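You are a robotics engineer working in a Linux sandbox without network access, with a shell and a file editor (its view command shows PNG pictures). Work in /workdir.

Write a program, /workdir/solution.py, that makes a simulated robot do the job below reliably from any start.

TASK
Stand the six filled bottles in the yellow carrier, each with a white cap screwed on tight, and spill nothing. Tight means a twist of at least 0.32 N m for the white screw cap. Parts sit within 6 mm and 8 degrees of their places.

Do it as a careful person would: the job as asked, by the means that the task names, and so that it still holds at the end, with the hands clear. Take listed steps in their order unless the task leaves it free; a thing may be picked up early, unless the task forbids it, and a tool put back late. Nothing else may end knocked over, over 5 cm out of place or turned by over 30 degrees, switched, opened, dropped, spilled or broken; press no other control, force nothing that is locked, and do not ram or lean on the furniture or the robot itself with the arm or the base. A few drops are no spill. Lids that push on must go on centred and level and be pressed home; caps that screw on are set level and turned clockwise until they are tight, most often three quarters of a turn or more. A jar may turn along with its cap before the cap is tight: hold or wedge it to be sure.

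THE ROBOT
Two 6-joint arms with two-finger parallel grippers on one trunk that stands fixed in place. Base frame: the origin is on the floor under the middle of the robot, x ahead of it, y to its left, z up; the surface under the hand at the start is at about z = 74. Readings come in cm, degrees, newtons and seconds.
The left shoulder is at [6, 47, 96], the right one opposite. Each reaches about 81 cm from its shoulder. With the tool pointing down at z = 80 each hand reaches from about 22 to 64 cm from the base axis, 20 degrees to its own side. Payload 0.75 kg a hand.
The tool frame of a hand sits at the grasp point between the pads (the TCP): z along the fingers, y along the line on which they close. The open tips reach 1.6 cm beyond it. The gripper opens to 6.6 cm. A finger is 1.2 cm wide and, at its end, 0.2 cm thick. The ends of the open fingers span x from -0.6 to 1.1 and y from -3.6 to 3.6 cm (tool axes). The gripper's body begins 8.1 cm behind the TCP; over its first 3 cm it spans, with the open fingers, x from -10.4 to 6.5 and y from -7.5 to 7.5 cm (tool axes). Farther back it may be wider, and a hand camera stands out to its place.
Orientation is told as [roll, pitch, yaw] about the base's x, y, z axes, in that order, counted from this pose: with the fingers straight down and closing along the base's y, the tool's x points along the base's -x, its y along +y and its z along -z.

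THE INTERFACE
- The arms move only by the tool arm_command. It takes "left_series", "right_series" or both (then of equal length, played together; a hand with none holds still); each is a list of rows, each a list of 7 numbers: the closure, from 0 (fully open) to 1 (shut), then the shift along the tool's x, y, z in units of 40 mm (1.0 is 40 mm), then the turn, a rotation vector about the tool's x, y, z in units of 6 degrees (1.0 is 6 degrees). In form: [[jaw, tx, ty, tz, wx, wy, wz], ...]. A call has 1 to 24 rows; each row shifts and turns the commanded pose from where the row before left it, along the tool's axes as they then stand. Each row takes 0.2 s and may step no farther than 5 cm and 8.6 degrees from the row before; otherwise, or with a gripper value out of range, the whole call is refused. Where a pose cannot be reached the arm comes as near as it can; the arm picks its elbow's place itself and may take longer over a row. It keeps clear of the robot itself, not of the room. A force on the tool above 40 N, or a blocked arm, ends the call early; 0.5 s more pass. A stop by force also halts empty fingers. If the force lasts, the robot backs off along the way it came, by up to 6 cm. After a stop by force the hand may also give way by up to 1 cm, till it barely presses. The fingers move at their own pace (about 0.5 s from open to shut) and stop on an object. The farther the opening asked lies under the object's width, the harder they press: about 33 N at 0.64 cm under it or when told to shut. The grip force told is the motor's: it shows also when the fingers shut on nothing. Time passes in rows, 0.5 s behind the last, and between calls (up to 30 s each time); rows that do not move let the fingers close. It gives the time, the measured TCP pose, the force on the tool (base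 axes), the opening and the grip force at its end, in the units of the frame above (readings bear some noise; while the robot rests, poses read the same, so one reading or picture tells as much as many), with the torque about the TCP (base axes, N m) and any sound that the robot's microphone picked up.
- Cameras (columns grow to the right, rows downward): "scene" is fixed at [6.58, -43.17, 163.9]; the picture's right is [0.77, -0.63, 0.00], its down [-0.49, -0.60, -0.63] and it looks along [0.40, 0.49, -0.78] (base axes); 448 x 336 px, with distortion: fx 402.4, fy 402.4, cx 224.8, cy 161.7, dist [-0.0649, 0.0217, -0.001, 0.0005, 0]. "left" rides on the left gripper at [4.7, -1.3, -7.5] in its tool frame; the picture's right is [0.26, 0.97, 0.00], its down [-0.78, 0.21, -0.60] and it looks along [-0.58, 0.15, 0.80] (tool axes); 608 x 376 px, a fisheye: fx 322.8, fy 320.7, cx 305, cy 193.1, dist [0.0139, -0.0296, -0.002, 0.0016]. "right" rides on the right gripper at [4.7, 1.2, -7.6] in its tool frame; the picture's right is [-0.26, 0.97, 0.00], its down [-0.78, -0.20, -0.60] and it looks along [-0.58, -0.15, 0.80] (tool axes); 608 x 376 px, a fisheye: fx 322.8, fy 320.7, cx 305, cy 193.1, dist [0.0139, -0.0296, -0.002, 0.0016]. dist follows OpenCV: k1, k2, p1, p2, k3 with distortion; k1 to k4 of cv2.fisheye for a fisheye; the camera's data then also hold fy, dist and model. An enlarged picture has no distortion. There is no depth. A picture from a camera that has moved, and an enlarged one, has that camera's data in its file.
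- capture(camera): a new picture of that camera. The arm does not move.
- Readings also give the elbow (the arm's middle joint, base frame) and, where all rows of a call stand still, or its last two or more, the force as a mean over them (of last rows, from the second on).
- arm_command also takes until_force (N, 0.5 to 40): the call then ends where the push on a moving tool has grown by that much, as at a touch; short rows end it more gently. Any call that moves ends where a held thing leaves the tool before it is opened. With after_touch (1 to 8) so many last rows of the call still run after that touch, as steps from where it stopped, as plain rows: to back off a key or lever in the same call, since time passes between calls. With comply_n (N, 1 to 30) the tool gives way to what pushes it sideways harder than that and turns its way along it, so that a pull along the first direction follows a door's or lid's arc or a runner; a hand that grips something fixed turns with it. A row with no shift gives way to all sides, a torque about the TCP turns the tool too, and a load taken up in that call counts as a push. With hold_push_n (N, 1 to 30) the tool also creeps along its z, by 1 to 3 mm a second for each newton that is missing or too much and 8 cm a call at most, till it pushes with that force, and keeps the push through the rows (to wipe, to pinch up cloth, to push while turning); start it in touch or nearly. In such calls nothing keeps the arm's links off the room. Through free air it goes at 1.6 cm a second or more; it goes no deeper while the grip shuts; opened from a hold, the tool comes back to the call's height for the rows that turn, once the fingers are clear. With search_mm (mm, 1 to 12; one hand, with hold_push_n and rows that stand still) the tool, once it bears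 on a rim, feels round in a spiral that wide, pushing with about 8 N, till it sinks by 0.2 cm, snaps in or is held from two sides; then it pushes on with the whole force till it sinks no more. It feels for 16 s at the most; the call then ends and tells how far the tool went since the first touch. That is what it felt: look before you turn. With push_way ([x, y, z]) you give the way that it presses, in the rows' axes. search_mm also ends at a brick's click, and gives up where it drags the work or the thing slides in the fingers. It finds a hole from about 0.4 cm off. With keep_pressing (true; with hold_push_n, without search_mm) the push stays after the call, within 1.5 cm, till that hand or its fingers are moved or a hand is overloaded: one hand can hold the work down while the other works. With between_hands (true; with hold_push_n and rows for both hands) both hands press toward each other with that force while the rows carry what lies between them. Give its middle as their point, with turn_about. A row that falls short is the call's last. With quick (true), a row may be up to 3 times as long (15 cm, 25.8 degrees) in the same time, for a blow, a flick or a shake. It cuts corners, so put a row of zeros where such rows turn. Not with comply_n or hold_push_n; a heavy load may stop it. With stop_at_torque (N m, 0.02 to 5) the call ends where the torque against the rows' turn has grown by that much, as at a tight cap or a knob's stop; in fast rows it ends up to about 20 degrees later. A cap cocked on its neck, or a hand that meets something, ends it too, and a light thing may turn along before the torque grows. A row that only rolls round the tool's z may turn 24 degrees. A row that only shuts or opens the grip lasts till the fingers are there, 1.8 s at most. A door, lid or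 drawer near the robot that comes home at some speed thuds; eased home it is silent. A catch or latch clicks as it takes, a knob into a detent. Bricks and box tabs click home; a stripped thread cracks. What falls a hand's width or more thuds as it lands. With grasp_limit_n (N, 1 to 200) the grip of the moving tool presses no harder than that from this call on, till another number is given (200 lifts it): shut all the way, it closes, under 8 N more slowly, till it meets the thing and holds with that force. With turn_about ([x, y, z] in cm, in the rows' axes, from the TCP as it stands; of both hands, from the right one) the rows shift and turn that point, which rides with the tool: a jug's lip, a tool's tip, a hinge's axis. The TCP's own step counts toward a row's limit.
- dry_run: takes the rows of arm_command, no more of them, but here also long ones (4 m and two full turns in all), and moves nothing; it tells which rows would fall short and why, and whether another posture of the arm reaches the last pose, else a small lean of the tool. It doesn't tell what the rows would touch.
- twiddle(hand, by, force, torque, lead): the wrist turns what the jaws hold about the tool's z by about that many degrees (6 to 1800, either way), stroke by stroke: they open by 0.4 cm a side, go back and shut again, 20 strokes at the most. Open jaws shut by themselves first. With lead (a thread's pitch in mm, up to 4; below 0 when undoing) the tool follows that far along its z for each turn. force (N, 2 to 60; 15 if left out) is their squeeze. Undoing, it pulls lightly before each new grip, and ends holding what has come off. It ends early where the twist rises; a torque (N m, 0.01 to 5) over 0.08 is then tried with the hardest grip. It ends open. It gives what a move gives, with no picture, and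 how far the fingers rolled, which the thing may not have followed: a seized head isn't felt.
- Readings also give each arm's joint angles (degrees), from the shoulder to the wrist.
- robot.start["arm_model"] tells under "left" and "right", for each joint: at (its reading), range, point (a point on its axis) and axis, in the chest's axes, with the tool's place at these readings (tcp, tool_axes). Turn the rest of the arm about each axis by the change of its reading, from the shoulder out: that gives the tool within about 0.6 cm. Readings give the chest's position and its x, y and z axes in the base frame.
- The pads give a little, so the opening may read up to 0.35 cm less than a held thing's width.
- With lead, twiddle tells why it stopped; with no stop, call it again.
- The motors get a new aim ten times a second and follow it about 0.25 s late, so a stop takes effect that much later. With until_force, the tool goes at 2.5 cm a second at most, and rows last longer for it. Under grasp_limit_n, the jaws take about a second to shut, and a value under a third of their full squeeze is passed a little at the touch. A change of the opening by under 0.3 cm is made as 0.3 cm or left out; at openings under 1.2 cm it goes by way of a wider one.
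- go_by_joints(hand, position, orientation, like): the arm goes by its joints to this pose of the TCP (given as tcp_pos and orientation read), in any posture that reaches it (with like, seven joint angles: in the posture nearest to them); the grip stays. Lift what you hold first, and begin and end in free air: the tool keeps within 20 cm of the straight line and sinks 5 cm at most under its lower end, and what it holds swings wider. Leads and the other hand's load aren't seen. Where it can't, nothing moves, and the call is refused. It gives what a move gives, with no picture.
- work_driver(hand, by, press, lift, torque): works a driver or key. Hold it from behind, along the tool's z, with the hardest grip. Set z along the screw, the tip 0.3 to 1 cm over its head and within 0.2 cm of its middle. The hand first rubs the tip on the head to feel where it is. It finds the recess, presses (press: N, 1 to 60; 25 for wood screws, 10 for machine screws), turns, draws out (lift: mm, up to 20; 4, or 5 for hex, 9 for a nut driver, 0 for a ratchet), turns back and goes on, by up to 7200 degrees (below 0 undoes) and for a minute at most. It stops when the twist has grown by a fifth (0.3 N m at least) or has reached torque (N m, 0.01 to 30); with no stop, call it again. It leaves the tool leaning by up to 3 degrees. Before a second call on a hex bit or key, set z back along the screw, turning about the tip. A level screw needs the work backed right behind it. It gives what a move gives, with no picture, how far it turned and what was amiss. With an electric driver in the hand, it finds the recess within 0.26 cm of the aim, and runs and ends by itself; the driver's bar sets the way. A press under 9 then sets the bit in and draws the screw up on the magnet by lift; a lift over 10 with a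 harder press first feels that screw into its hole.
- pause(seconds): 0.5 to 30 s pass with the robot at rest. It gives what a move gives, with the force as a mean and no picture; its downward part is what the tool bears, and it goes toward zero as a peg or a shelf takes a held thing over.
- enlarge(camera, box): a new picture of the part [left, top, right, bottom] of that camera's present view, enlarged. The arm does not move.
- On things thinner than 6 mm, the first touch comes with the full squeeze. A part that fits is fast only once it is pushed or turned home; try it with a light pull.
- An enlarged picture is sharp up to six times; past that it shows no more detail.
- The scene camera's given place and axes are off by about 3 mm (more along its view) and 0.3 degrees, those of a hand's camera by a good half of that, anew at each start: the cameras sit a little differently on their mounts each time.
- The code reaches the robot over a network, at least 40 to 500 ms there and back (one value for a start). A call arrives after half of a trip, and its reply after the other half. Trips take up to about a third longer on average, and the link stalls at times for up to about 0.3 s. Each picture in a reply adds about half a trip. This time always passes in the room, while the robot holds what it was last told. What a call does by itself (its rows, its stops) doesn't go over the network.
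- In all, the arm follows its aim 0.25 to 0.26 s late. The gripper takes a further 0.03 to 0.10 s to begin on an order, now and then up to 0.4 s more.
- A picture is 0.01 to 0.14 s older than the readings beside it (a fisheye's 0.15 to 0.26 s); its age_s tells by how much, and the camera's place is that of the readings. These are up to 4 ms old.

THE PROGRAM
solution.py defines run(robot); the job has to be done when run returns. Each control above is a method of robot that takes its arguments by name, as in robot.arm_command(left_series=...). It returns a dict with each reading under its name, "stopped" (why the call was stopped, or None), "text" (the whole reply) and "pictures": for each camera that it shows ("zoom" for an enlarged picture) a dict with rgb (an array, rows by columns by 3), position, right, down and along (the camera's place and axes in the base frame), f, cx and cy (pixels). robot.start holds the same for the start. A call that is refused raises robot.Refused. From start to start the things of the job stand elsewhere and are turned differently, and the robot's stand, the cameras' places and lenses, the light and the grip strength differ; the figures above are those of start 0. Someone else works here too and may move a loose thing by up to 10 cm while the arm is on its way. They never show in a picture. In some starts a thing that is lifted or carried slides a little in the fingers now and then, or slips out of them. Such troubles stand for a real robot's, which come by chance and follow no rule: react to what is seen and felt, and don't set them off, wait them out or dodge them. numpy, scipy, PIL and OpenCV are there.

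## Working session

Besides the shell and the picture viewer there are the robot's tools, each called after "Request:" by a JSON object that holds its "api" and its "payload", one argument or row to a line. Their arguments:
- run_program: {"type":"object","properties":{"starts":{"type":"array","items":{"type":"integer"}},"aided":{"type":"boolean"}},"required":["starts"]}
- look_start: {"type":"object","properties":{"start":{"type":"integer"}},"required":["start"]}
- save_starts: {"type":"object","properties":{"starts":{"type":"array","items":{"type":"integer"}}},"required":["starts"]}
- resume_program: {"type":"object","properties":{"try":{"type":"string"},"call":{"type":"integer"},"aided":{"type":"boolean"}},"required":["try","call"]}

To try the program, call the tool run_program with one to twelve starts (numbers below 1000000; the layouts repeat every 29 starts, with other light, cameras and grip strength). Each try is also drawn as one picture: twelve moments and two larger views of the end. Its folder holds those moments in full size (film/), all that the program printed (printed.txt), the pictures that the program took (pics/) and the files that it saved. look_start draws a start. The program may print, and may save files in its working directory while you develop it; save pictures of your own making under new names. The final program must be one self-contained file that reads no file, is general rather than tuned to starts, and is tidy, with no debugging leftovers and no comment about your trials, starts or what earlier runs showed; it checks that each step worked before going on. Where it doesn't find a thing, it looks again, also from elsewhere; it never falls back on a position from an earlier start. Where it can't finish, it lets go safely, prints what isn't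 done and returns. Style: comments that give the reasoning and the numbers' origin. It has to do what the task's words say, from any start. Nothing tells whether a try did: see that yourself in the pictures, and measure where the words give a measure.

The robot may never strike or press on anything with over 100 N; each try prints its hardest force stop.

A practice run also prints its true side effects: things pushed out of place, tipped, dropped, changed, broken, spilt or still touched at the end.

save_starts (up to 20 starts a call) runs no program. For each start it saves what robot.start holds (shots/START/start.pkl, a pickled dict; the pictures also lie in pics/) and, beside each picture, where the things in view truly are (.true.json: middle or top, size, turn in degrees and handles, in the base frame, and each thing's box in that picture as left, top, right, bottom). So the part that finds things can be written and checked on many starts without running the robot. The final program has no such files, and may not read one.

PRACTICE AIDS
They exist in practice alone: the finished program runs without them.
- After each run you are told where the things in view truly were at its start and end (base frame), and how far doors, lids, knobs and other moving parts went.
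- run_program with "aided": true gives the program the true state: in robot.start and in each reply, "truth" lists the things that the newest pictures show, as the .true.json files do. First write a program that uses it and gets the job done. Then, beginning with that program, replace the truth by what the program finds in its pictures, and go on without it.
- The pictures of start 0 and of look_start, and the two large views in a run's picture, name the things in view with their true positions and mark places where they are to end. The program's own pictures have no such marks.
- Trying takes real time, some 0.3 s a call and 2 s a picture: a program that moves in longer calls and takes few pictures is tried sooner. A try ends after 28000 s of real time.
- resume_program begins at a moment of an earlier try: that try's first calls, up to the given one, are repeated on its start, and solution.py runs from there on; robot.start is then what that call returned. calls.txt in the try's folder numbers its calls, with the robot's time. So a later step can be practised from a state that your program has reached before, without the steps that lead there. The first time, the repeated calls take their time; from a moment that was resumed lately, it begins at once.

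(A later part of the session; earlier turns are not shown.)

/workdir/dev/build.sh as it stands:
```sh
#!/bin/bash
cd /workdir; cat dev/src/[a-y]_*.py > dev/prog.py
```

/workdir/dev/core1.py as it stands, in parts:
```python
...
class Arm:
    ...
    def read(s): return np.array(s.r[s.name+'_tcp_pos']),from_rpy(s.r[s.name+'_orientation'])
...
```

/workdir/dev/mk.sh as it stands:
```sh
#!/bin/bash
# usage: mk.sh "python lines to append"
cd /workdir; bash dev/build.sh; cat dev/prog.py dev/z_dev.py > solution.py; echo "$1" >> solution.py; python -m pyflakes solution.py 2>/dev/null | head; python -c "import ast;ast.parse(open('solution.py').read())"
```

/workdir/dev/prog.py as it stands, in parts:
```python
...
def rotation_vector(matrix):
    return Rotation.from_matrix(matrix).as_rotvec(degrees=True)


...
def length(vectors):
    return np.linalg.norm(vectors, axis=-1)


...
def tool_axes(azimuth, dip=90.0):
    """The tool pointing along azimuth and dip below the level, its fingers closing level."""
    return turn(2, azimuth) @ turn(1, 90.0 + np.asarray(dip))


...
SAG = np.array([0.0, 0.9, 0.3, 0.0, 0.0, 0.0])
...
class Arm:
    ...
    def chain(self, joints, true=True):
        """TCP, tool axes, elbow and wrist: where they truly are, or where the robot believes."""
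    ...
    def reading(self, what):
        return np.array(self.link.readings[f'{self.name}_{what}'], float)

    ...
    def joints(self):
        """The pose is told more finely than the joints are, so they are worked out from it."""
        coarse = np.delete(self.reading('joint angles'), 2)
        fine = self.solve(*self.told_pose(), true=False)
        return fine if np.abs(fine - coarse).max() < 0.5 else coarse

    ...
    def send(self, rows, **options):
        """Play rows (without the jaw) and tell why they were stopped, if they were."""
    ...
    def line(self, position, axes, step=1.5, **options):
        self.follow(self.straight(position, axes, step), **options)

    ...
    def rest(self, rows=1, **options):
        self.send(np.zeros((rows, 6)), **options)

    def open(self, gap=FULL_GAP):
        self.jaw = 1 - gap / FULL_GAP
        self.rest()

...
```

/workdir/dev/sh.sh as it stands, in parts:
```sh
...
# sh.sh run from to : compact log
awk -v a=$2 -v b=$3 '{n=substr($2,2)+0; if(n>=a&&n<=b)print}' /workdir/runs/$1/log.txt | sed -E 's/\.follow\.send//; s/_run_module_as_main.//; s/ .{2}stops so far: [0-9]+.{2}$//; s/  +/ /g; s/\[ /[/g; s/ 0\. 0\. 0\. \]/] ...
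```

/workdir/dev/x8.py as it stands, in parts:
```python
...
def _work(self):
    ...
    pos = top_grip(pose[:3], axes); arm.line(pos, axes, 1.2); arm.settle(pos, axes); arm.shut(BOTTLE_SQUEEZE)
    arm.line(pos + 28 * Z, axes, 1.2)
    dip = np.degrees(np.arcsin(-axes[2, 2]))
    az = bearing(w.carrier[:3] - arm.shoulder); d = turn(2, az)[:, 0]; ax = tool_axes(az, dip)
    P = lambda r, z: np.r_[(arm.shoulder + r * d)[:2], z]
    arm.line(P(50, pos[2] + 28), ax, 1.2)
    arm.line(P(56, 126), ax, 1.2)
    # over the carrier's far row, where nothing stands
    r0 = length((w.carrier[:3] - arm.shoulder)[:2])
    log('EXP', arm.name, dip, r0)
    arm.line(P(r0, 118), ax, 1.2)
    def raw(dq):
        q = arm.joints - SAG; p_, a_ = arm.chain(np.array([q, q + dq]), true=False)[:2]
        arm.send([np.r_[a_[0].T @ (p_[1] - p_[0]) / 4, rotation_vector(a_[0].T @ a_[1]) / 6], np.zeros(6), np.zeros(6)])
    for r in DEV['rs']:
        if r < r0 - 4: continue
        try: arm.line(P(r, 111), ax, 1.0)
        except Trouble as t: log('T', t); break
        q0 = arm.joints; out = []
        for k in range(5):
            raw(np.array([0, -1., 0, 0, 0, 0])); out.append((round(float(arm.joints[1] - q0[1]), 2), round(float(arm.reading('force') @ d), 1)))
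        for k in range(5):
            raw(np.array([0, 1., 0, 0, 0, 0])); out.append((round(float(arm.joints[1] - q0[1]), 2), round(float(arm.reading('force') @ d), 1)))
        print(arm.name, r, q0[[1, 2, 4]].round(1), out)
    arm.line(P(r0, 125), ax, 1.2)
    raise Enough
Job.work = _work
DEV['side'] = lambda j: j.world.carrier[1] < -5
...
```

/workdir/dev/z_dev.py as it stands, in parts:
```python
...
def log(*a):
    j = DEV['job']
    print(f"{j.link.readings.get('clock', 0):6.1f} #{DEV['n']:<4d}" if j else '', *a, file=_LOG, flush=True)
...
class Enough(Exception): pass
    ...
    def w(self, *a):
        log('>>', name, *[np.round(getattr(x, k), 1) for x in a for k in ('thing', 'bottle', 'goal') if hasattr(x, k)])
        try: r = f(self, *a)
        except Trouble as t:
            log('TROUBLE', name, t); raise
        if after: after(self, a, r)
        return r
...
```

Request:
{"api": "run_program", "payload": {
  "starts": [1,3,10,13],
  "aided": true
}}

```text
start 1: the program ran to its end; ended at 195 s after 90 calls; force stops 0; side effects: six bottle is still touched; picture: runs/014_start1/film.png
truly, at the start (base frame, cm): filled bottle middle [61.9, 15.5, 86.7], turned -132.0 degrees; filled bottle middle [57.6, 33.5, 85.7], turned 105.0 degrees; filled bottle middle [49.6, 16.0, 86.7], turned -90.0 degrees; filled bottle middle [59.6, -21.5, 86.7], turned -90.0 degrees; filled bottle middle [56.6, -31.0, 86.7], turned -90.0 degrees; filled bottle middle [46.2, -25.0, 86.7], turned 116.0 degrees; white screw cap middle [34.4, 12.4, 75.7], turned -165.0 degrees; white screw cap middle [43.8, 7.3, 75.7], turned -117.0 degrees; white screw cap middle [34.7, 3.3, 75.7], turned 123.0 degrees; white screw cap middle [36.3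, 18.4, 75.7], turned 69.0 degrees; white screw cap middle [36.5, -3.7, 75.7], turned -91.0 degrees; white screw cap middle [43.1, -13.5, 75.7], turned -103.0 degrees; grey work board middle [49.1, -4.0, 74.5], turned -90.0 degrees; bottle carrier middle [54.6, -4.0, 79.6], turned -90.0 degrees; blue water sample middle [49.6, -39.5, 75.4], turned -178.0 degrees
truly, at the end (base frame, cm): filled bottle middle [61.9, 15.5, 86.7], turned -132.0 degrees; filled bottle middle [57.6, 33.5, 85.7], turned 105.0 degrees; filled bottle middle [49.6, 16.0, 86.7], turned -90.0 degrees; filled bottle middle [59.6, -21.5, 86.7], turned -90.0 degrees; filled bottle middle [56.6, -31.0, 86.7], turned -90.0 degrees; filled bottle middle [55.1, -3.7, 93.5], turned 150.0 degrees; white screw cap middle [34.4, 12.4, 75.7], turned -165.0 degrees; white screw cap middle [43.8, 7.3, 75.7], turned -117.0 degrees; white screw cap middle [34.7, 3.3, 75.7], turned 123.0 degrees; white screw cap middle [36.3, 18.4, 75.7], turned 69.0 degrees; white screw cap middle [36.5, -3.7, 75.7], turned -91.0 degrees; white screw cap middle [43.1, -13.5, 75.7], turned -103.0 degrees; bottle carrier middle [54.6, -4.0, 79.6], turned -90.0 degrees; grey work board middle [49.1, -4.0, 74.5], turned -90.0 degrees; six-pack leaflet middle [81.5, -9.1, 87.3], turned -83.0 degrees
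truly, parts that move: brown sample box left front ear turns from 90 (shut) to 0 (open) degrees: -0 at the start, -0 to -0 on the way, -0 at the end; brown sample box left side turns from 90 (shut) to 0 (open) degrees: 0 at the start, 0 to 0 on the way, 0 at the end; brown sample box left back ear turns from 90 (shut) to 0 (open) degrees: 0 at the start, 0 to 0 on the way, 0 at the end
578, in run
    try: _run0(robot)
         ~~~~~^^^^^^^
  File "solution.py", line 1479, in run
    Job(robot).work()
    ~~~~~~~~~~~~~~~^^
  File "solution.py", line 1624, in _work
    arm.line(P(r0, 125), ax, 1.2)
    ~~~~~~~~^^^^^^^^^^^^^^^^^^^^^
  File "solution.py", line 281, in line
    self.follow(self.straight(position, axes, step), **options)
                ~~~~~~~~~~~~~^^^^^^^^^^^^^^^^^^^^^^
  File "solution.py", line 277, in straight
    raise Trouble(f'the {self.name} arm does not reach {np.round(position, 1)}')
<run_path>.Trouble: the right arm does not reach [ 54.1  -4.  125. ]

filled 0 real 210

start 3: the program ran to its end; ended at 196 s after 85 calls; force stops 0; side effects: six bottle is still touched; picture: runs/014_start3/film.png
truly, at the start (base frame, cm): filled bottle middle [51.5, 18.7, 86.7], turned -16.0 degrees; filled bottle middle [54.9, 29.1, 86.7], turned 155.0 degrees; filled bottle middle [32.6, 1.2, 86.7], turned -154.0 degrees; filled bottle middle [54.6, -16.5, 86.7], turned -90.0 degrees; filled bottle middle [51.6, -26.0, 86.7], turned -90.0 degrees; filled bottle middle [44.6, -19.0, 86.7], turned -90.0 degrees; white screw cap middle [30.9, 17.7, 75.7], turned 57.0 degrees; white screw cap middle [30.0, 26.8, 75.7], turned -56.0 degrees; white screw cap middle [30.4, -23.4, 75.7], turned -105.0 degrees; white screw cap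 middle [32.4, 10.6, 75.7], turned -11.0 degrees; white screw cap middle [29.3, -17.8, 75.7], turned -169.0 degrees; white screw cap middle [34.1, -11.9, 75.7], turned -126.0 degrees; grey work board middle [44.1, 1.0, 74.5], turned -90.0 degrees; bottle carrier middle [49.6, 1.0, 79.6], turned -90.0 degrees; blue water sample middle [44.7, -34.5, 75.4], turned -178.0 degrees; brown sample box left front ear middle [35.9, -43.2, 74.1], turned to -0.0 degrees (shut 90.0, open 0.0)
truly, at the end (base frame, cm): filled bottle middle [51.5, 18.7, 86.7], turned -16.0 degrees; filled bottle middle [54.9, 29.1, 86.7], turned 155.0 degrees; filled bottle middle [49.4, 1.2, 95.1], turned -131.0 degrees; filled bottle middle [54.6, -16.5, 86.7], turned -90.0 degrees; filled bottle middle [51.6, -26.0, 86.7], turned -90.0 degrees; filled bottle middle [44.6, -19.0, 86.7], turned -90.0 degrees; white screw cap middle [30.9, 17.7, 75.7], turned 57.0 degrees; white screw cap middle [30.0, 26.8, 75.7], turned -56.0 degrees; white screw cap middle [30.4, -23.4, 75.7], turned -105.0 degrees; white screw cap middle [32.4, 10.6, 75.7], turned -11.0 degrees; white screw cap middle [29.3, -17.8, 75.7], turned -169.0 degrees; white screw cap middle [34.1, -11.9, 75.7], turned -126.0 degrees; bottle carrier middle [49.6, 1.0, 79.6], turned -90.0 degrees; grey work board middle [44.1, 1.0, 74.5], turned -90.0 degrees; six-pack leaflet middle [76.5, 2.2, 87.3], turned -97.0 degrees
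truly, parts that move: brown sample box left front ear turns from 90 (shut) to 0 (open) degrees: -0 at the start, -0 to -0 on the way, -0 at the end; brown sample box left side turns from 90 (shut) to 0 (open) degrees: 0 at the start, 0 to 0 on the way, 0 at the end; brown sample box left back ear turns from 90 (shut) to 0 (open) degrees: 0 at the start, 0 to 0 on the way, 0 at the end; brown sample box left lid wing turns from 90 (shut) to 0 (open) degrees: 0 at the start, 0 to 0 on the way, 0 at the end
1578, in run
    try: _run0(robot)
         ~~~~~^^^^^^^
  File "solution.py", line 1479, in run
    Job(robot).work()
    ~~~~~~~~~~~~~~~^^
  File "solution.py", line 1624, in _work
    arm.line(P(r0, 125), ax, 1.2)
    ~~~~~~~~^^^^^^^^^^^^^^^^^^^^^
  File "solution.py", line 281, in line
    self.follow(self.straight(position, axes, step), **options)
                ~~~~~~~~~~~~~^^^^^^^^^^^^^^^^^^^^^^
  File "solution.py", line 277, in straight
    raise Trouble(f'the {self.name} arm does not reach {np.round(position, 1)}')
<run_path>.Trouble: the left arm does not reach [ 50.6   0.8 125. ]

filled 0 real 220

start 10: the program ran to its end; ended at 208 s after 84 calls; force stops 0; side effects: six bottle is still touched; picture: runs/014_start10/film.png
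truly, at the start (base frame, cm): filled bottle middle [59.6, 8.5, 86.7], turned -90.0 degrees; filled bottle middle [58.4, 20.4, 86.7], turned 163.0 degrees; filled bottle middle [48.6, 16.4, 86.7], turned -4.0 degrees; filled bottle middle [60.7, -24.8, 86.7], turned 92.0 degrees; filled bottle middle [59.4, -35.4, 86.7], turned -25.0 degrees; filled bottle middle [46.8, -34.7, 86.7], turned -38.0 degrees; white screw cap middle [35.2, 15.7, 75.7], turned -93.0 degrees; white screw cap middle [39.9, 13.0, 75.7], turned 85.0 degrees; white screw cap middle [53.8, -24.9, 75.7], turned 140.0 degrees; white screw cap middle [36.3, -15.2, 75.7], turned -67.0 degrees; white screw cap middle [40.7, 1.3, 75.7], turned 4.0 degrees; white screw cap middle [45.3, -26.5, 75.7], turned 84.0 degrees; grey work board middle [49.1, -9.0, 74.5], turned -90.0 degrees; bottle carrier middle [54.6, -9.0, 79.6], turned -90.0 degrees; blue water sample middle [49.6, -44.5, 75.4], turned -178.0 degrees
truly, at the end (base frame, cm): filled bottle middle [59.6, 8.5, 86.7], turned -90.0 degrees; filled bottle middle [58.4, 20.4, 86.7], turned 163.0 degrees; filled bottle middle [48.6, 16.4, 86.7], turned -4.0 degrees; filled bottle middle [60.7, -24.8, 86.7], turned 92.0 degrees; filled bottle middle [59.4, -35.4, 86.7], turned -25.0 degrees; filled bottle middle [45.9, -15.8, 114.1], turned -22.0 degrees; white screw cap middle [35.2, 15.7, 75.7], turned -93.0 degrees; white screw cap middle [39.9, 13.0, 75.7], turned 85.0 degrees; white screw cap middle [53.8, -24.9, 75.7], turned 140.0 degrees; white screw cap middle [36.3, -15.2, 75.7], turned -67.0 degrees; white screw cap middle [40.7, 1.3, 75.7], turned 4.0 degrees; white screw cap middle [45.3, -26.5, 75.7], turned 84.0 degrees
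truly, parts that move: brown sample box left front ear turns from 90 (shut) to 0 (open) degrees: -0 at the start, -0 to -0 on the way, -0 at the end; brown sample box left side turns from 90 (shut) to 0 (open) degrees: 0 at the start, 0 to 0 on the way, 0 at the end; brown sample box left back ear turns from 90 (shut) to 0 (open) degrees: 0 at the start, 0 to 0 on the way, 0 at the end
578, in run
    try: _run0(robot)
         ~~~~~^^^^^^^
  File "solution.py", line 1479, in run
    Job(robot).work()
    ~~~~~~~~~~~~~~~^^
  File "solution.py", line 1606, in _work
    arm.line(P(56, 126), ax, 1.2)
    ~~~~~~~~^^^^^^^^^^^^^^^^^^^^^
  File "solution.py", line 281, in line
    self.follow(self.straight(position, axes, step), **options)
                ~~~~~~~~~~~~~^^^^^^^^^^^^^^^^^^^^^^
  File "solution.py", line 277, in straight
    raise Trouble(f'the {self.name} arm does not reach {np.round(position, 1)}')
<run_path>.Trouble: the right arm does not reach [ 50.  -12.3 126. ]

filled 0 real 214

start 13: the program ran to its end; ended at 205 s after 87 calls; force stops 0; side effects: six bottle is still touched; picture: runs/014_start13/film.png
truly, at the start (base frame, cm): filled bottle middle [54.6, 18.5, 86.7], turned -90.0 degrees; filled bottle middle [54.1, 38.6, 85.7], turned 33.0 degrees; filled bottle middle [32.3, 27.9, 86.7], turned 49.0 degrees; filled bottle middle [54.6, -16.5, 86.7], turned -90.0 degrees; filled bottle middle [51.6, -26.0, 86.7], turned -90.0 degrees; filled bottle middle [44.6, -19.0, 86.7], turned -90.0 degrees; white screw cap middle [37.1, 18.7, 75.7], turned 83.0 degrees; white screw cap middle [42.7, 24.4, 75.7], turned -113.0 degrees; white screw cap middle [38.7, -2.4, 75.7], turned 144.0 degrees; white screw cap middle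 [35.7, -17.7, 75.7], turned -4.0 degrees; white screw cap middle [33.2, 12.8, 75.7], turned -156.0 degrees; white screw cap middle [33.4, -22.3, 75.7], turned 6.0 degrees; blue water sample middle [44.6, -34.5, 75.4], turned -178.0 degrees; bottle carrier middle [49.6, 1.0, 79.6], turned -90.0 degrees; grey work board middle [44.1, 1.0, 74.5], turned -90.0 degrees; brown sample box left front ear middle [35.9, -43.2, 74.1], turned to -0.0 degrees (shut 90.0, open 0.0)
truly, at the end (base frame, cm): filled bottle middle [54.6, 18.5, 86.7], turned -90.0 degrees; filled bottle middle [54.1, 38.6, 85.7], turned 33.0 degrees; filled bottle middle [50.3, 0.1, 94.8], turned 61.0 degrees; filled bottle middle [54.6, -16.5, 86.7], turned -90.0 degrees; filled bottle middle [51.6, -26.0, 86.7], turned -90.0 degrees; filled bottle middle [44.6, -19.0, 86.7], turned -90.0 degrees; white screw cap middle [37.1, 18.7, 75.7], turned 83.0 degrees; white screw cap middle [42.7, 24.4, 75.7], turned -113.0 degrees; white screw cap middle [38.7, -2.4, 75.7], turned 144.0 degrees; white screw cap middle [35.7, -17.7, 75.7], turned -4.0 degrees; white screw cap middle [33.2, 12.8, 75.7], turned -156.0 degrees; white screw cap middle [33.4, -22.3, 75.7], turned 6.0 degrees; bottle carrier middle [49.6, 1.0, 79.6], turned -90.0 degrees; grey work board middle [44.1, 1.0, 74.5], turned -90.0 degrees; six-pack leaflet middle [75.7, 0.8, 87.3], turned -91.0 degrees
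truly, parts that move: brown sample box left front ear turns from 90 (shut) to 0 (open) degrees: -0 at the start, -0 to -0 on the way, -0 at the end; brown sample box left side turns from 90 (shut) to 0 (open) degrees: 0 at the start, 0 to 0 on the way, 0 at the end; brown sample box left back ear turns from 90 (shut) to 0 (open) degrees: 0 at the start, 0 to 0 on the way, 0 at the end; brown sample box left lid wing turns from 90 (shut) to 0 (open) degrees: 0 at the start, 0 to 0 on the way, 0 at the end
1578, in run
    try: _run0(robot)
         ~~~~~^^^^^^^
  File "solution.py", line 1479, in run
    Job(robot).work()
    ~~~~~~~~~~~~~~~^^
  File "solution.py", line 1624, in _work
    arm.line(P(r0, 125), ax, 1.2)
    ~~~~~~~~^^^^^^^^^^^^^^^^^^^^^
  File "solution.py", line 281, in line
    self.follow(self.straight(position, axes, step), **options)
                ~~~~~~~~~~~~~^^^^^^^^^^^^^^^^^^^^^^
  File "solution.py", line 277, in straight
    raise Trouble(f'the {self.name} arm does not reach {np.round(position, 1)}')
<run_path>.Trouble: the left arm does not reach [ 49.7   1.2 125. ]

filled 0 real 227
```

```bash
cd /workdir; for s in 1 3 13; do grep -B3 -A6 EXP runs/014_start$s/log.txt | sed -E 's/\.follow\.send//; s/  +/ /g' | cut -c1-250| grep -v "File\|Trace"; echo; done
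```

```text
 187.2 #86 line r 24 p [ 45.51 -24.86 125.43] z [ 0.74 0.12 -0.66] q [ 40.1 -3.1 69.5 -26.6 68.9 30.9] F [-1.2 -2.3 -8.6] Tz 0.02 -0.01 gap 2.38 16.6 9s
 190.0 #87 line r 10 p [ 43.41 -13.71 126.26] z [ 0.57 0.5 -0.65] q [43.1 4.6 58.6 -3.7 65.8 2.1] F [-3.1 -1.7 -9.1] Tz 0.02 0.0 gap 2.38 16.2 4s
 191.6 #88 line r 5 p [ 47.91 -9.61 125.95] z [ 0.57 0.51 -0.65] q [43.1 21.2 34.7 -3.6 73.1 2.1] F [-2.1 -3.6 -8.3] Tz 0.0 -0.02 gap 2.38 16.2 2s
 191.6 #88 EXP right 40.000000000000014 64.54925156974299
 194.1 #89 line r 10 p [ 54.33 -3.82 118.05] z [ 0.57 0.51 -0.64] q [43.1 41.1 17. -3.5 70.1 2.3] F [-1.7 -2.2 -5.9] Tz -0.03 -0.01 gap 2.38 16.8 4s
 195.4 #90 line r 9 p [ 55.43 -2.94 105.08] z [ 0.48 0.43 -0.76] q [43. 40.1 40.5 -3.6 57.6 2.6] F [ 0.5 0.8 -5.2] Tz -0.02 -0.01 gap 2.39 16.6 ['stops so far: 1', 'stopped in row 4 (right hand): the arm was blocked; the commanded pose is now the mea
 195.4 #90 T the right arm was stopped: stopped in row 4 (right hand): the arm was blocked; the commanded pose is now the measured one
 try: _run0(robot)

 187.0 #81 line l 24 p [ 34.01 1.74 125.2 ] z [ 0.27 -0.7 -0.66] q [ 54.2 11.9 50. 10.9 73.8 -12.9] F [-2.2 2.6 -7.9] Tz -0.02 0.0 gap 2.5 17.3 9s
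 189.6 #82 line l 10 p [ 40.71 10.7 126.04] z [ 0.53 -0.55 -0.65] q [46.3 3.9 59.8 -0.6 69.7 -0. ] F [ 2.6 -3.2 -2.1] Tz 0.01 -0.02 gap 2.5 16.1 4s
 191.3 #83 line l 5 p [ 44.79 6.72 126.18] z [ 0.53 -0.55 -0.65] q [45.9 19.4 36.9 -0.1 76.9 0. ] F [-2.4 2.1 -8.2] Tz 0.03 0.05 gap 2.5 17.1 2s
 191.3 #83 EXP left 40.00000000000001 64.18406935435159
 194.0 #84 line l 10 p [ 50.66 0.7 118.36] z [ 0.54 -0.55 -0.64] q [46.1 36.5 24.7 -0.9 71.7 0.2] F [-3.2 4.2 -7.5] Tz 0.01 0.02 gap 2.5 16.5 4s
 195.9 #85 line l 9 p [ 50.62 0.61 106.83] z [ 0.47 -0.49 -0.74] q [46.1 32.3 51.5 -0.5 57. -0.2] F [-3.4 3.9 -6.7] Tz -0.01 0.02 gap 2.5 16.8 ['stops so far: 1', 'stopped in row 6 (left hand): the arm was blocked; the commanded pose is now the measu
 195.9 #85 T the left arm was stopped: stopped in row 6 (left hand): the arm was blocked; the commanded pose is now the measured one
 try: _run0(robot)

 193.8 #83 line l 24 p [ 32.03 28.56 125.51] z [ 0.53 -0.54 -0.66] q [ 26. -29.6 92.6 17. 70.2 -16.3] F [-1.7 0.2 -8. ] Tz 0.02 -0.01 gap 2.48 15.5 9s
 198.4 #84 line l 17 p [ 40.68 10.68 126.48] z [ 0.53 -0.55 -0.65] q [46.1 4.4 57.8 1.5 68. 1.9] F [-2.5 2.9 -8.1] Tz -0.01 0.01 gap 2.44 16.4 7s
 200.3 #85 line l 5 p [ 44.62 6.38 126.12] z [ 0.52 -0.56 -0.64] q [45.9 19.6 36.5 2.4 73.8 1.5] F [-0.5 -0.4 -4.8] Tz -0.01 -0.01 gap 2.44 16.2 3s
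 200.3 #85 EXP left 40.000000000000014 63.31419809564375
 203.0 #86 line l 10 p [ 49.75 1.11 117.86] z [ 0.53 -0.55 -0.65] q [46. 31.1 34.8 1.8 64.2 2.3] F [-3.4 4.5 -8.2] Tz 0.03 -0.01 gap 2.44 16.3 4s
 204.8 #87 line l 8 p [ 50.21 0.61 106.81] z [ 0.47 -0.49 -0.74] q [46.1 31. 53.5 1.6 52.7 1.9] F [-3.6 4.3 -7.1] Tz 0.03 -0.01 gap 2.41 14.8 ['stops so far: 1', 'stopped in row 6 (left hand): the arm was blocked; the commanded pose is now the measur
 204.8 #87 T the left arm was stopped: stopped in row 6 (left hand): the arm was blocked; the commanded pose is now the measured one
 try: _run0(robot)
```

```bash
cd /workdir; python - <<'EOF'
s=open('dev/x8.py').read()
a=s.index("    arm.line(P(56, 126), ax, 1.2)"); b=s.index("Job.work = _work")
s=s[:a]+'''    r0 = length((w.carrier[:3] - arm.shoulder)[:2])
    print('EXP', arm.name, dip, round(r0))
    def raw(dq, rest=3):
        q = arm.joints - SAG; p_, a_ = arm.chain(np.array([q, q + dq]), true=False)[:2]
        arm.send([np.r_[a_[0].T @ (p_[1] - p_[0]) / 8, rotation_vector(a_[0].T @ a_[1]) / 12]] * 2 + [np.zeros(6)] * rest)
    for r, z in ((52, 125), (55, 123), (58, 119), (60, 115), (62, 112), (64, 111), (66, 111), (68, 110)):
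        for dd in (-10, 10):
            try:
                arm.line(P(r, z), tool_axes(az, dip + dd), 0.5)
                q0 = arm.joints
                raw(np.array([0, -5., 0, 0, 0, 0])); a = arm.joints[1] - q0[1]; f = arm.reading('force')
                arm.rest(6); b = arm.joints[1] - q0[1]
                raw(np.array([0, 5., 0, 0, 0, 0]), 0); c = arm.joints[1] - q0[1]
                p_ = arm.chain(q0)[0]
                log('RES', r, dd, round(length((p_ - arm.shoulder)[:2]), 1), q0[[1, 2, 4]].round(1), 'moved', round(a, 2), round(b, 2), round(c, 2), 'Fr', round(f @ d, 1), 'Fz', f[2])
            except Trouble as t: log('RES', r, dd, t)
    raise Enough
'''+s[b:]
open('dev/x8.py','w').write(s)
EOF
bash dev/mk.sh "$(cat dev/x8.py)"
```

```text
(no output)
```

Request:
{"api": "run_program", "payload": {
  "starts": [1,3,10,13,42,22],
  "aided": true
}}

```text
start 1: the program ran to its end; ended at 291 s after 140 calls; force stops 0; side effects: six bottle is still touched; picture: runs/015_start1/film.png
truly, at the start (base frame, cm): filled bottle middle [61.9, 15.5, 86.7], turned -132.0 degrees; filled bottle middle [57.6, 33.5, 85.7], turned 105.0 degrees; filled bottle middle [49.6, 16.0, 86.7], turned -90.0 degrees; filled bottle middle [59.6, -21.5, 86.7], turned -90.0 degrees; filled bottle middle [56.6, -31.0, 86.7], turned -90.0 degrees; filled bottle middle [46.2, -25.0, 86.7], turned 116.0 degrees; white screw cap middle [34.4, 12.4, 75.7], turned -165.0 degrees; white screw cap middle [43.8, 7.3, 75.7], turned -117.0 degrees; white screw cap middle [34.7, 3.3, 75.7], turned 123.0 degrees; white screw cap middle [36.3, 18.4, 75.7], turned 69.0 degrees; white screw cap middle [36.5, -3.7, 75.7], turned -91.0 degrees; white screw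 cap middle [43.1, -13.5, 75.7], turned -103.0 degrees; grey work board middle [49.1, -4.0, 74.5], turned -90.0 degrees; bottle carrier middle [54.6, -4.0, 79.6], turned -90.0 degrees; blue water sample middle [49.6, -39.5, 75.4], turned -178.0 degrees
truly, at the end (base frame, cm): filled bottle middle [61.9, 15.5, 86.7], turned -132.0 degrees; filled bottle middle [57.6, 33.5, 85.7], turned 105.0 degrees; filled bottle middle [49.6, 16.0, 86.7], turned -90.0 degrees; filled bottle middle [59.6, -21.5, 86.7], turned -90.0 degrees; filled bottle middle [56.6, -31.0, 86.7], turned -90.0 degrees; filled bottle middle [58.0, -1.0, 93.3], turned 149.0 degrees; white screw cap middle [34.4, 12.4, 75.7], turned -165.0 degrees; white screw cap middle [43.8, 7.3, 75.7], turned -117.0 degrees; white screw cap middle [34.7, 3.3, 75.7], turned 123.0 degrees; white screw cap middle [36.3, 18.4, 75.7], turned 69.0 degrees; white screw cap middle [36.5, -3.7, 75.7], turned -91.0 degrees; white screw cap middle [43.1, -13.5, 75.7], turned -103.0 degrees; bottle carrier middle [54.6, -4.0, 79.6], turned -90.0 degrees; grey work board middle [49.1, -4.0, 74.5], turned -90.0 degrees; six-pack leaflet middle [81.5, -9.1, 87.3], turned -83.0 degrees
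truly, parts that move: brown sample box left front ear turns from 90 (shut) to 0 (open) degrees: -0 at the start, -0 to -0 on the way, -0 at the end; brown sample box left side turns from 90 (shut) to 0 (open) degrees: 0 at the start, 0 to 0 on the way, 0 at the end; brown sample box left back ear turns from 90 (shut) to 0 (open) degrees: 0 at the start, 0 to 0 on the way, 0 at the end
EXP right 40.000000000000014 65
filled 0 real 378

start 3: the program ran to its end; ended at 297 s after 135 calls; force stops 0; side effects: six bottle is still touched; picture: runs/015_start3/film.png
truly, at the start (base frame, cm): filled bottle middle [51.5, 18.7, 86.7], turned -16.0 degrees; filled bottle middle [54.9, 29.1, 86.7], turned 155.0 degrees; filled bottle middle [32.6, 1.2, 86.7], turned -154.0 degrees; filled bottle middle [54.6, -16.5, 86.7], turned -90.0 degrees; filled bottle middle [51.6, -26.0, 86.7], turned -90.0 degrees; filled bottle middle [44.6, -19.0, 86.7], turned -90.0 degrees; white screw cap middle [30.9, 17.7, 75.7], turned 57.0 degrees; white screw cap middle [30.0, 26.8, 75.7], turned -56.0 degrees; white screw cap middle [30.4, -23.4, 75.7], turned -105.0 degrees; white screw cap middle [32.4, 10.6, 75.7], turned -11.0 degrees; white screw cap middle [29.3, -17.8, 75.7], turned -169.0 degrees; white screw cap middle [34.1, -11.9, 75.7], turned -126.0 degrees; grey work board middle [44.1, 1.0, 74.5], turned -90.0 degrees; bottle carrier middle [49.6, 1.0, 79.6], turned -90.0 degrees; blue water sample middle [44.7, -34.5, 75.4], turned -178.0 degrees; brown sample box left front ear middle [35.9, -43.2, 74.1], turned to -0.0 degrees (shut 90.0, open 0.0)
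truly, at the end (base frame, cm): filled bottle middle [51.5, 18.7, 86.7], turned -16.0 degrees; filled bottle middle [54.9, 29.1, 86.7], turned 155.0 degrees; filled bottle middle [51.9, -2.0, 96.7], turned -118.0 degrees; filled bottle middle [54.6, -16.5, 86.7], turned -90.0 degrees; filled bottle middle [51.6, -26.0, 86.7], turned -90.0 degrees; filled bottle middle [44.6, -19.0, 86.7], turned -90.0 degrees; white screw cap middle [30.9, 17.7, 75.7], turned 57.0 degrees; white screw cap middle [30.0, 26.8, 75.7], turned -56.0 degrees; white screw cap middle [30.4, -23.4, 75.7], turned -105.0 degrees; white screw cap middle [32.4, 10.6, 75.7], turned -11.0 degrees; white screw cap middle [29.3, -17.8, 75.7], turned -169.0 degrees; white screw cap middle [34.1, -11.9, 75.7], turned -126.0 degrees; bottle carrier middle [49.6, 1.0, 79.6], turned -90.0 degrees; grey work board middle [44.1, 1.0, 74.5], turned -90.0 degrees; six-pack leaflet middle [76.5, 2.2, 87.3], turned -97.0 degrees
truly, parts that move: brown sample box left front ear turns from 90 (shut) to 0 (open) degrees: -0 at the start, -0 to -0 on the way, -0 at the end; brown sample box left side turns from 90 (shut) to 0 (open) degrees: 0 at the start, 0 to 0 on the way, 0 at the end; brown sample box left back ear turns from 90 (shut) to 0 (open) degrees: 0 at the start, 0 to 0 on the way, 0 at the end; brown sample box left lid wing turns from 90 (shut) to 0 (open) degrees: 0 at the start, 0 to 0 on the way, 0 at the end
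EXP left 40.000000000000014 64
filled 0 real 399

start 10: the program ran to its end; ended at 277 s after 118 calls; force stops 0; side effects: six bottle is still touched; picture: runs/015_start10/film.png
truly, at the start (base frame, cm): filled bottle middle [59.6, 8.5, 86.7], turned -90.0 degrees; filled bottle middle [58.4, 20.4, 86.7], turned 163.0 degrees; filled bottle middle [48.6, 16.4, 86.7], turned -4.0 degrees; filled bottle middle [60.7, -24.8, 86.7], turned 92.0 degrees; filled bottle middle [59.4, -35.4, 86.7], turned -25.0 degrees; filled bottle middle [46.8, -34.7, 86.7], turned -38.0 degrees; white screw cap middle [35.2, 15.7, 75.7], turned -93.0 degrees; white screw cap middle [39.9, 13.0, 75.7], turned 85.0 degrees; white screw cap middle [53.8, -24.9, 75.7], turned 140.0 degrees; white screw cap middle [36.3, -15.2, 75.7], turned -67.0 degrees; white screw cap middle [40.7, 1.3, 75.7], turned 4.0 degrees; white screw cap middle [45.3, -26.5, 75.7], turned 84.0 degrees; grey work board middle [49.1, -9.0, 74.5], turned -90.0 degrees; bottle carrier middle [54.6, -9.0, 79.6], turned -90.0 degrees; blue water sample middle [49.6, -44.5, 75.4], turned -178.0 degrees
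truly, at the end (base frame, cm): filled bottle middle [59.6, 8.5, 86.7], turned -90.0 degrees; filled bottle middle [58.4, 20.4, 86.7], turned 163.0 degrees; filled bottle middle [48.6, 16.4, 86.7], turned -4.0 degrees; filled bottle middle [60.7, -24.8, 86.7], turned 92.0 degrees; filled bottle middle [59.4, -35.4, 86.7], turned -25.0 degrees; filled bottle middle [57.8, -5.7, 93.5], turned -32.0 degrees; white screw cap middle [35.2, 15.7, 75.7], turned -93.0 degrees; white screw cap middle [39.9, 13.0, 75.7], turned 85.0 degrees; white screw cap middle [53.8, -24.9, 75.7], turned 140.0 degrees; white screw cap middle [36.3, -15.2, 75.7], turned -67.0 degrees; white screw cap middle [40.7, 1.3, 75.7], turned 5.0 degrees; white screw cap middle [45.3, -26.5, 75.7], turned 84.0 degrees; bottle carrier middle [54.6, -9.0, 79.6], turned -90.0 degrees; six-pack leaflet middle [77.5, -10.0, 87.3], turned -86.0 degrees; grey work board middle [49.1, -9.0, 74.5], turned -90.0 degrees
truly, parts that move: brown sample box left front ear turns from 90 (shut) to 0 (open) degrees: -0 at the start, -0 to -0 on the way, -0 at the end; brown sample box left side turns from 90 (shut) to 0 (open) degrees: 0 at the start, 0 to 0 on the way, 0 at the end; brown sample box left back ear turns from 90 (shut) to 0 (open) degrees: 0 at the start, 0 to 0 on the way, 0 at the end
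EXP right 44.99999999999998 62
filled 0 real 365

start 13: the program ran to its end; ended at 308 s after 137 calls; force stops 0; side effects: six bottle is still touched; picture: runs/015_start13/film.png
truly, at the start (base frame, cm): filled bottle middle [54.6, 18.5, 86.7], turned -90.0 degrees; filled bottle middle [54.1, 38.6, 85.7], turned 33.0 degrees; filled bottle middle [32.3, 27.9, 86.7], turned 49.0 degrees; filled bottle middle [54.6, -16.5, 86.7], turned -90.0 degrees; filled bottle middle [51.6, -26.0, 86.7], turned -90.0 degrees; filled bottle middle [44.6, -19.0, 86.7], turned -90.0 degrees; white screw cap middle [37.1, 18.7, 75.7], turned 83.0 degrees; white screw cap middle [42.7, 24.4, 75.7], turned -113.0 degrees; white screw cap middle [38.7, -2.4, 75.7], turned 144.0 degrees; white screw cap middle [35.7, -17.7, 75.7], turned -4.0 degrees; white screw cap middle [33.2, 12.8, 75.7], turned -156.0 degrees; white screw cap middle [33.4, -22.3, 75.7], turned 6.0 degrees; blue water sample middle [44.6, -34.5, 75.4], turned -178.0 degrees; bottle carrier middle [49.6, 1.0, 79.6], turned -90.0 degrees; grey work board middle [44.1, 1.0, 74.5], turned -90.0 degrees; brown sample box left front ear middle [35.9, -43.2, 74.1], turned to -0.0 degrees (shut 90.0, open 0.0)
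truly, at the end (base frame, cm): filled bottle middle [54.6, 18.5, 86.7], turned -90.0 degrees; filled bottle middle [54.1, 38.6, 85.7], turned 33.0 degrees; filled bottle middle [53.4, -3.7, 93.3], turned 60.0 degrees; filled bottle middle [54.6, -16.5, 86.7], turned -90.0 degrees; filled bottle middle [51.6, -26.0, 86.7], turned -90.0 degrees; filled bottle middle [44.6, -19.0, 86.7], turned -90.0 degrees; white screw cap middle [37.1, 18.7, 75.7], turned 83.0 degrees; white screw cap middle [42.7, 24.4, 75.7], turned -113.0 degrees; white screw cap middle [38.7, -2.4, 75.7], turned 144.0 degrees; white screw cap middle [35.7, -17.7, 75.7], turned -4.0 degrees; white screw cap middle [33.2, 12.8, 75.7], turned -156.0 degrees; white screw cap middle [33.4, -22.3, 75.7], turned 6.0 degrees; bottle carrier middle [49.7, 1.0, 79.6], turned -90.0 degrees; six-pack leaflet middle [75.7, 0.8, 87.3], turned -91.0 degrees; grey work board middle [44.1, 1.0, 74.5], turned -90.0 degrees; blue water sample middle [44.6, -34.5, 75.4], turned -178.0 degrees
truly, parts that move: brown sample box left front ear turns from 90 (shut) to 0 (open) degrees: -0 at the start, -0 to -0 on the way, -0 at the end; brown sample box left side turns from 90 (shut) to 0 (open) degrees: 0 at the start, 0 to 0 on the way, 0 at the end; brown sample box left back ear turns from 90 (shut) to 0 (open) degrees: 0 at the start, 0 to 0 on the way, 0 at the end; brown sample box left lid wing turns from 90 (shut) to 0 (open) degrees: 0 at the start, 0 to 0 on the way, 0 at the end
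EXP left 40.00000000000002 63
filled 0 real 408

start 42: the program ran to its end; ended at 294 s after 140 calls; force stops 0; side effects: six bottle is still touched; picture: runs/015_start42/film.png
truly, at the start (base frame, cm): filled bottle middle [54.6, 18.5, 86.7], turned -90.0 degrees; filled bottle middle [54.0, 38.7, 85.7], turned 33.0 degrees; filled bottle middle [32.3, 27.9, 86.7], turned 49.0 degrees; filled bottle middle [54.6, -16.5, 86.7], turned -90.0 degrees; filled bottle middle [51.6, -26.0, 86.7], turned -90.0 degrees; filled bottle middle [44.6, -19.0, 86.7], turned -90.0 degrees; white screw cap middle [37.1, 18.7, 75.7], turned 83.0 degrees; white screw cap middle [42.7, 24.4, 75.7], turned -113.0 degrees; white screw cap middle [38.7, -2.4, 75.7], turned 144.0 degrees; white screw cap middle [35.7, -17.7, 75.7], turned -4.0 degrees; white screw cap middle [33.2, 12.8, 75.7], turned -156.0 degrees; white screw cap middle [33.4, -22.3, 75.7], turned 6.0 degrees; bottle carrier middle [49.6, 1.0, 79.6], turned -90.0 degrees; blue water sample middle [44.7, -34.5, 75.4], turned -178.0 degrees; grey work board middle [44.1, 1.0, 74.5], turned -90.0 degrees; brown sample box left front ear middle [35.9, -43.2, 74.1], turned to -0.0 degrees (shut 90.0, open 0.0)
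truly, at the end (base frame, cm): filled bottle middle [54.6, 18.5, 86.7], turned -90.0 degrees; filled bottle middle [54.0, 38.7, 85.7], turned 33.0 degrees; filled bottle middle [51.6, -1.3, 93.3], turned 61.0 degrees; filled bottle middle [54.6, -16.5, 86.7], turned -90.0 degrees; filled bottle middle [51.6, -26.0, 86.7], turned -90.0 degrees; filled bottle middle [44.6, -19.0, 86.7], turned -90.0 degrees; white screw cap middle [37.1, 18.7, 75.7], turned 83.0 degrees; white screw cap middle [42.7, 24.4, 75.7], turned -113.0 degrees; white screw cap middle [38.7, -2.4, 75.7], turned 144.0 degrees; white screw cap middle [35.7, -17.7, 75.7], turned -4.0 degrees; white screw cap middle [33.2, 12.8, 75.7], turned -156.0 degrees; white screw cap middle [33.4, -22.3, 75.7], turned 6.0 degrees; bottle carrier middle [49.6, 1.0, 79.6], turned -90.0 degrees; grey work board middle [44.1, 1.0, 74.5], turned -90.0 degrees; six-pack leaflet middle [75.7, 0.9, 87.3], turned -91.0 degrees; blue water sample middle [44.7, -34.5, 75.4], turned -178.0 degrees
truly, parts that move: brown sample box left front ear turns from 90 (shut) to 0 (open) degrees: -0 at the start, -0 to -0 on the way, -0 at the end; brown sample box left side turns from 90 (shut) to 0 (open) degrees: 0 at the start, 0 to 0 on the way, 0 at the end; brown sample box left back ear turns from 90 (shut) to 0 (open) degrees: 0 at the start, 0 to 0 on the way, 0 at the end; brown sample box left lid wing turns from 90 (shut) to 0 (open) degrees: 0 at the start, 0 to 0 on the way, 0 at the end
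EXP left 40.00000000000002 63
filled 0 real 402

start 22: the program ran to its end; ended at 291 s after 135 calls; force stops 0; side effects: six bottle is still touched; picture: runs/015_start22/film.png
truly, at the start (base frame, cm): filled bottle middle [54.6, 18.5, 86.7], turned -90.0 degrees; filled bottle middle [53.3, 38.0, 85.7], turned 12.0 degrees; filled bottle middle [43.7, 27.3, 86.7], turned -82.0 degrees; filled bottle middle [54.6, -16.5, 86.7], turned -90.0 degrees; filled bottle middle [51.6, -26.0, 86.7], turned -90.0 degrees; filled bottle middle [46.0, -17.0, 86.7], turned 110.0 degrees; white screw cap middle [35.9, 27.1, 75.7], turned 24.0 degrees; white screw cap middle [33.2, 9.2, 75.7], turned 84.0 degrees; white screw cap middle [29.8, 1.7, 75.7], turned -9.0 degrees; white screw cap middle [36.6, -14.6, 75.7], turned 83.0 degrees; white screw cap middle [31.8, -11.5, 75.7], turned -87.0 degrees; white screw cap middle [38.7, -7.6, 75.7], turned 25.0 degrees; bottle carrier middle [49.6, 1.0, 79.6], turned -90.0 degrees; grey work board middle [44.1, 1.0, 74.5], turned -90.0 degrees; blue water sample middle [44.6, -34.5, 75.4], turned -178.0 degrees; brown sample box left front ear middle [35.9, -43.2, 74.1], turned to -0.0 degrees (shut 90.0, open 0.0)
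truly, at the end (base frame, cm): filled bottle middle [54.6, 18.5, 86.7], turned -90.0 degrees; filled bottle middle [53.3, 38.0, 85.7], turned 12.0 degrees; filled bottle middle [53.0, -2.8, 93.3], turned -82.0 degrees; filled bottle middle [54.6, -16.5, 86.7], turned -90.0 degrees; filled bottle middle [51.6, -26.0, 86.7], turned -90.0 degrees; filled bottle middle [46.0, -17.0, 86.7], turned 110.0 degrees; white screw cap middle [35.9, 27.1, 75.7], turned 24.0 degrees; white screw cap middle [33.2, 9.2, 75.7], turned 84.0 degrees; white screw cap middle [29.8, 1.7, 75.7], turned -9.0 degrees; white screw cap middle [36.6, -14.6, 75.7], turned 83.0 degrees; white screw cap middle [31.8, -11.5, 75.7], turned -87.0 degrees; white screw cap middle [38.7, -7.6, 75.7], turned 25.0 degrees; bottle carrier middle [49.6, 1.0, 79.6], turned -90.0 degrees; six-pack leaflet middle [72.4, -3.6, 87.3], turned -87.0 degrees; grey work board middle [44.1, 1.0, 74.5], turned -90.0 degrees; blue water sample middle [44.6, -34.5, 75.4], turned -178.0 degrees
truly, parts that move: brown sample box left front ear turns from 90 (shut) to 0 (open) degrees: -0 at the start, -0 to -0 on the way, -0 at the end; brown sample box left side turns from 90 (shut) to 0 (open) degrees: 0 at the start, 0 to 0 on the way, 0 at the end; brown sample box left back ear turns from 90 (shut) to 0 (open) degrees: 0 at the start, 0 to 0 on the way, 0 at the end; brown sample box left lid wing turns from 90 (shut) to 0 (open) degrees: 0 at the start, 0 to 0 on the way, 0 at the end
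EXP left 40.00000000000001 64
filled 0 real 380
```

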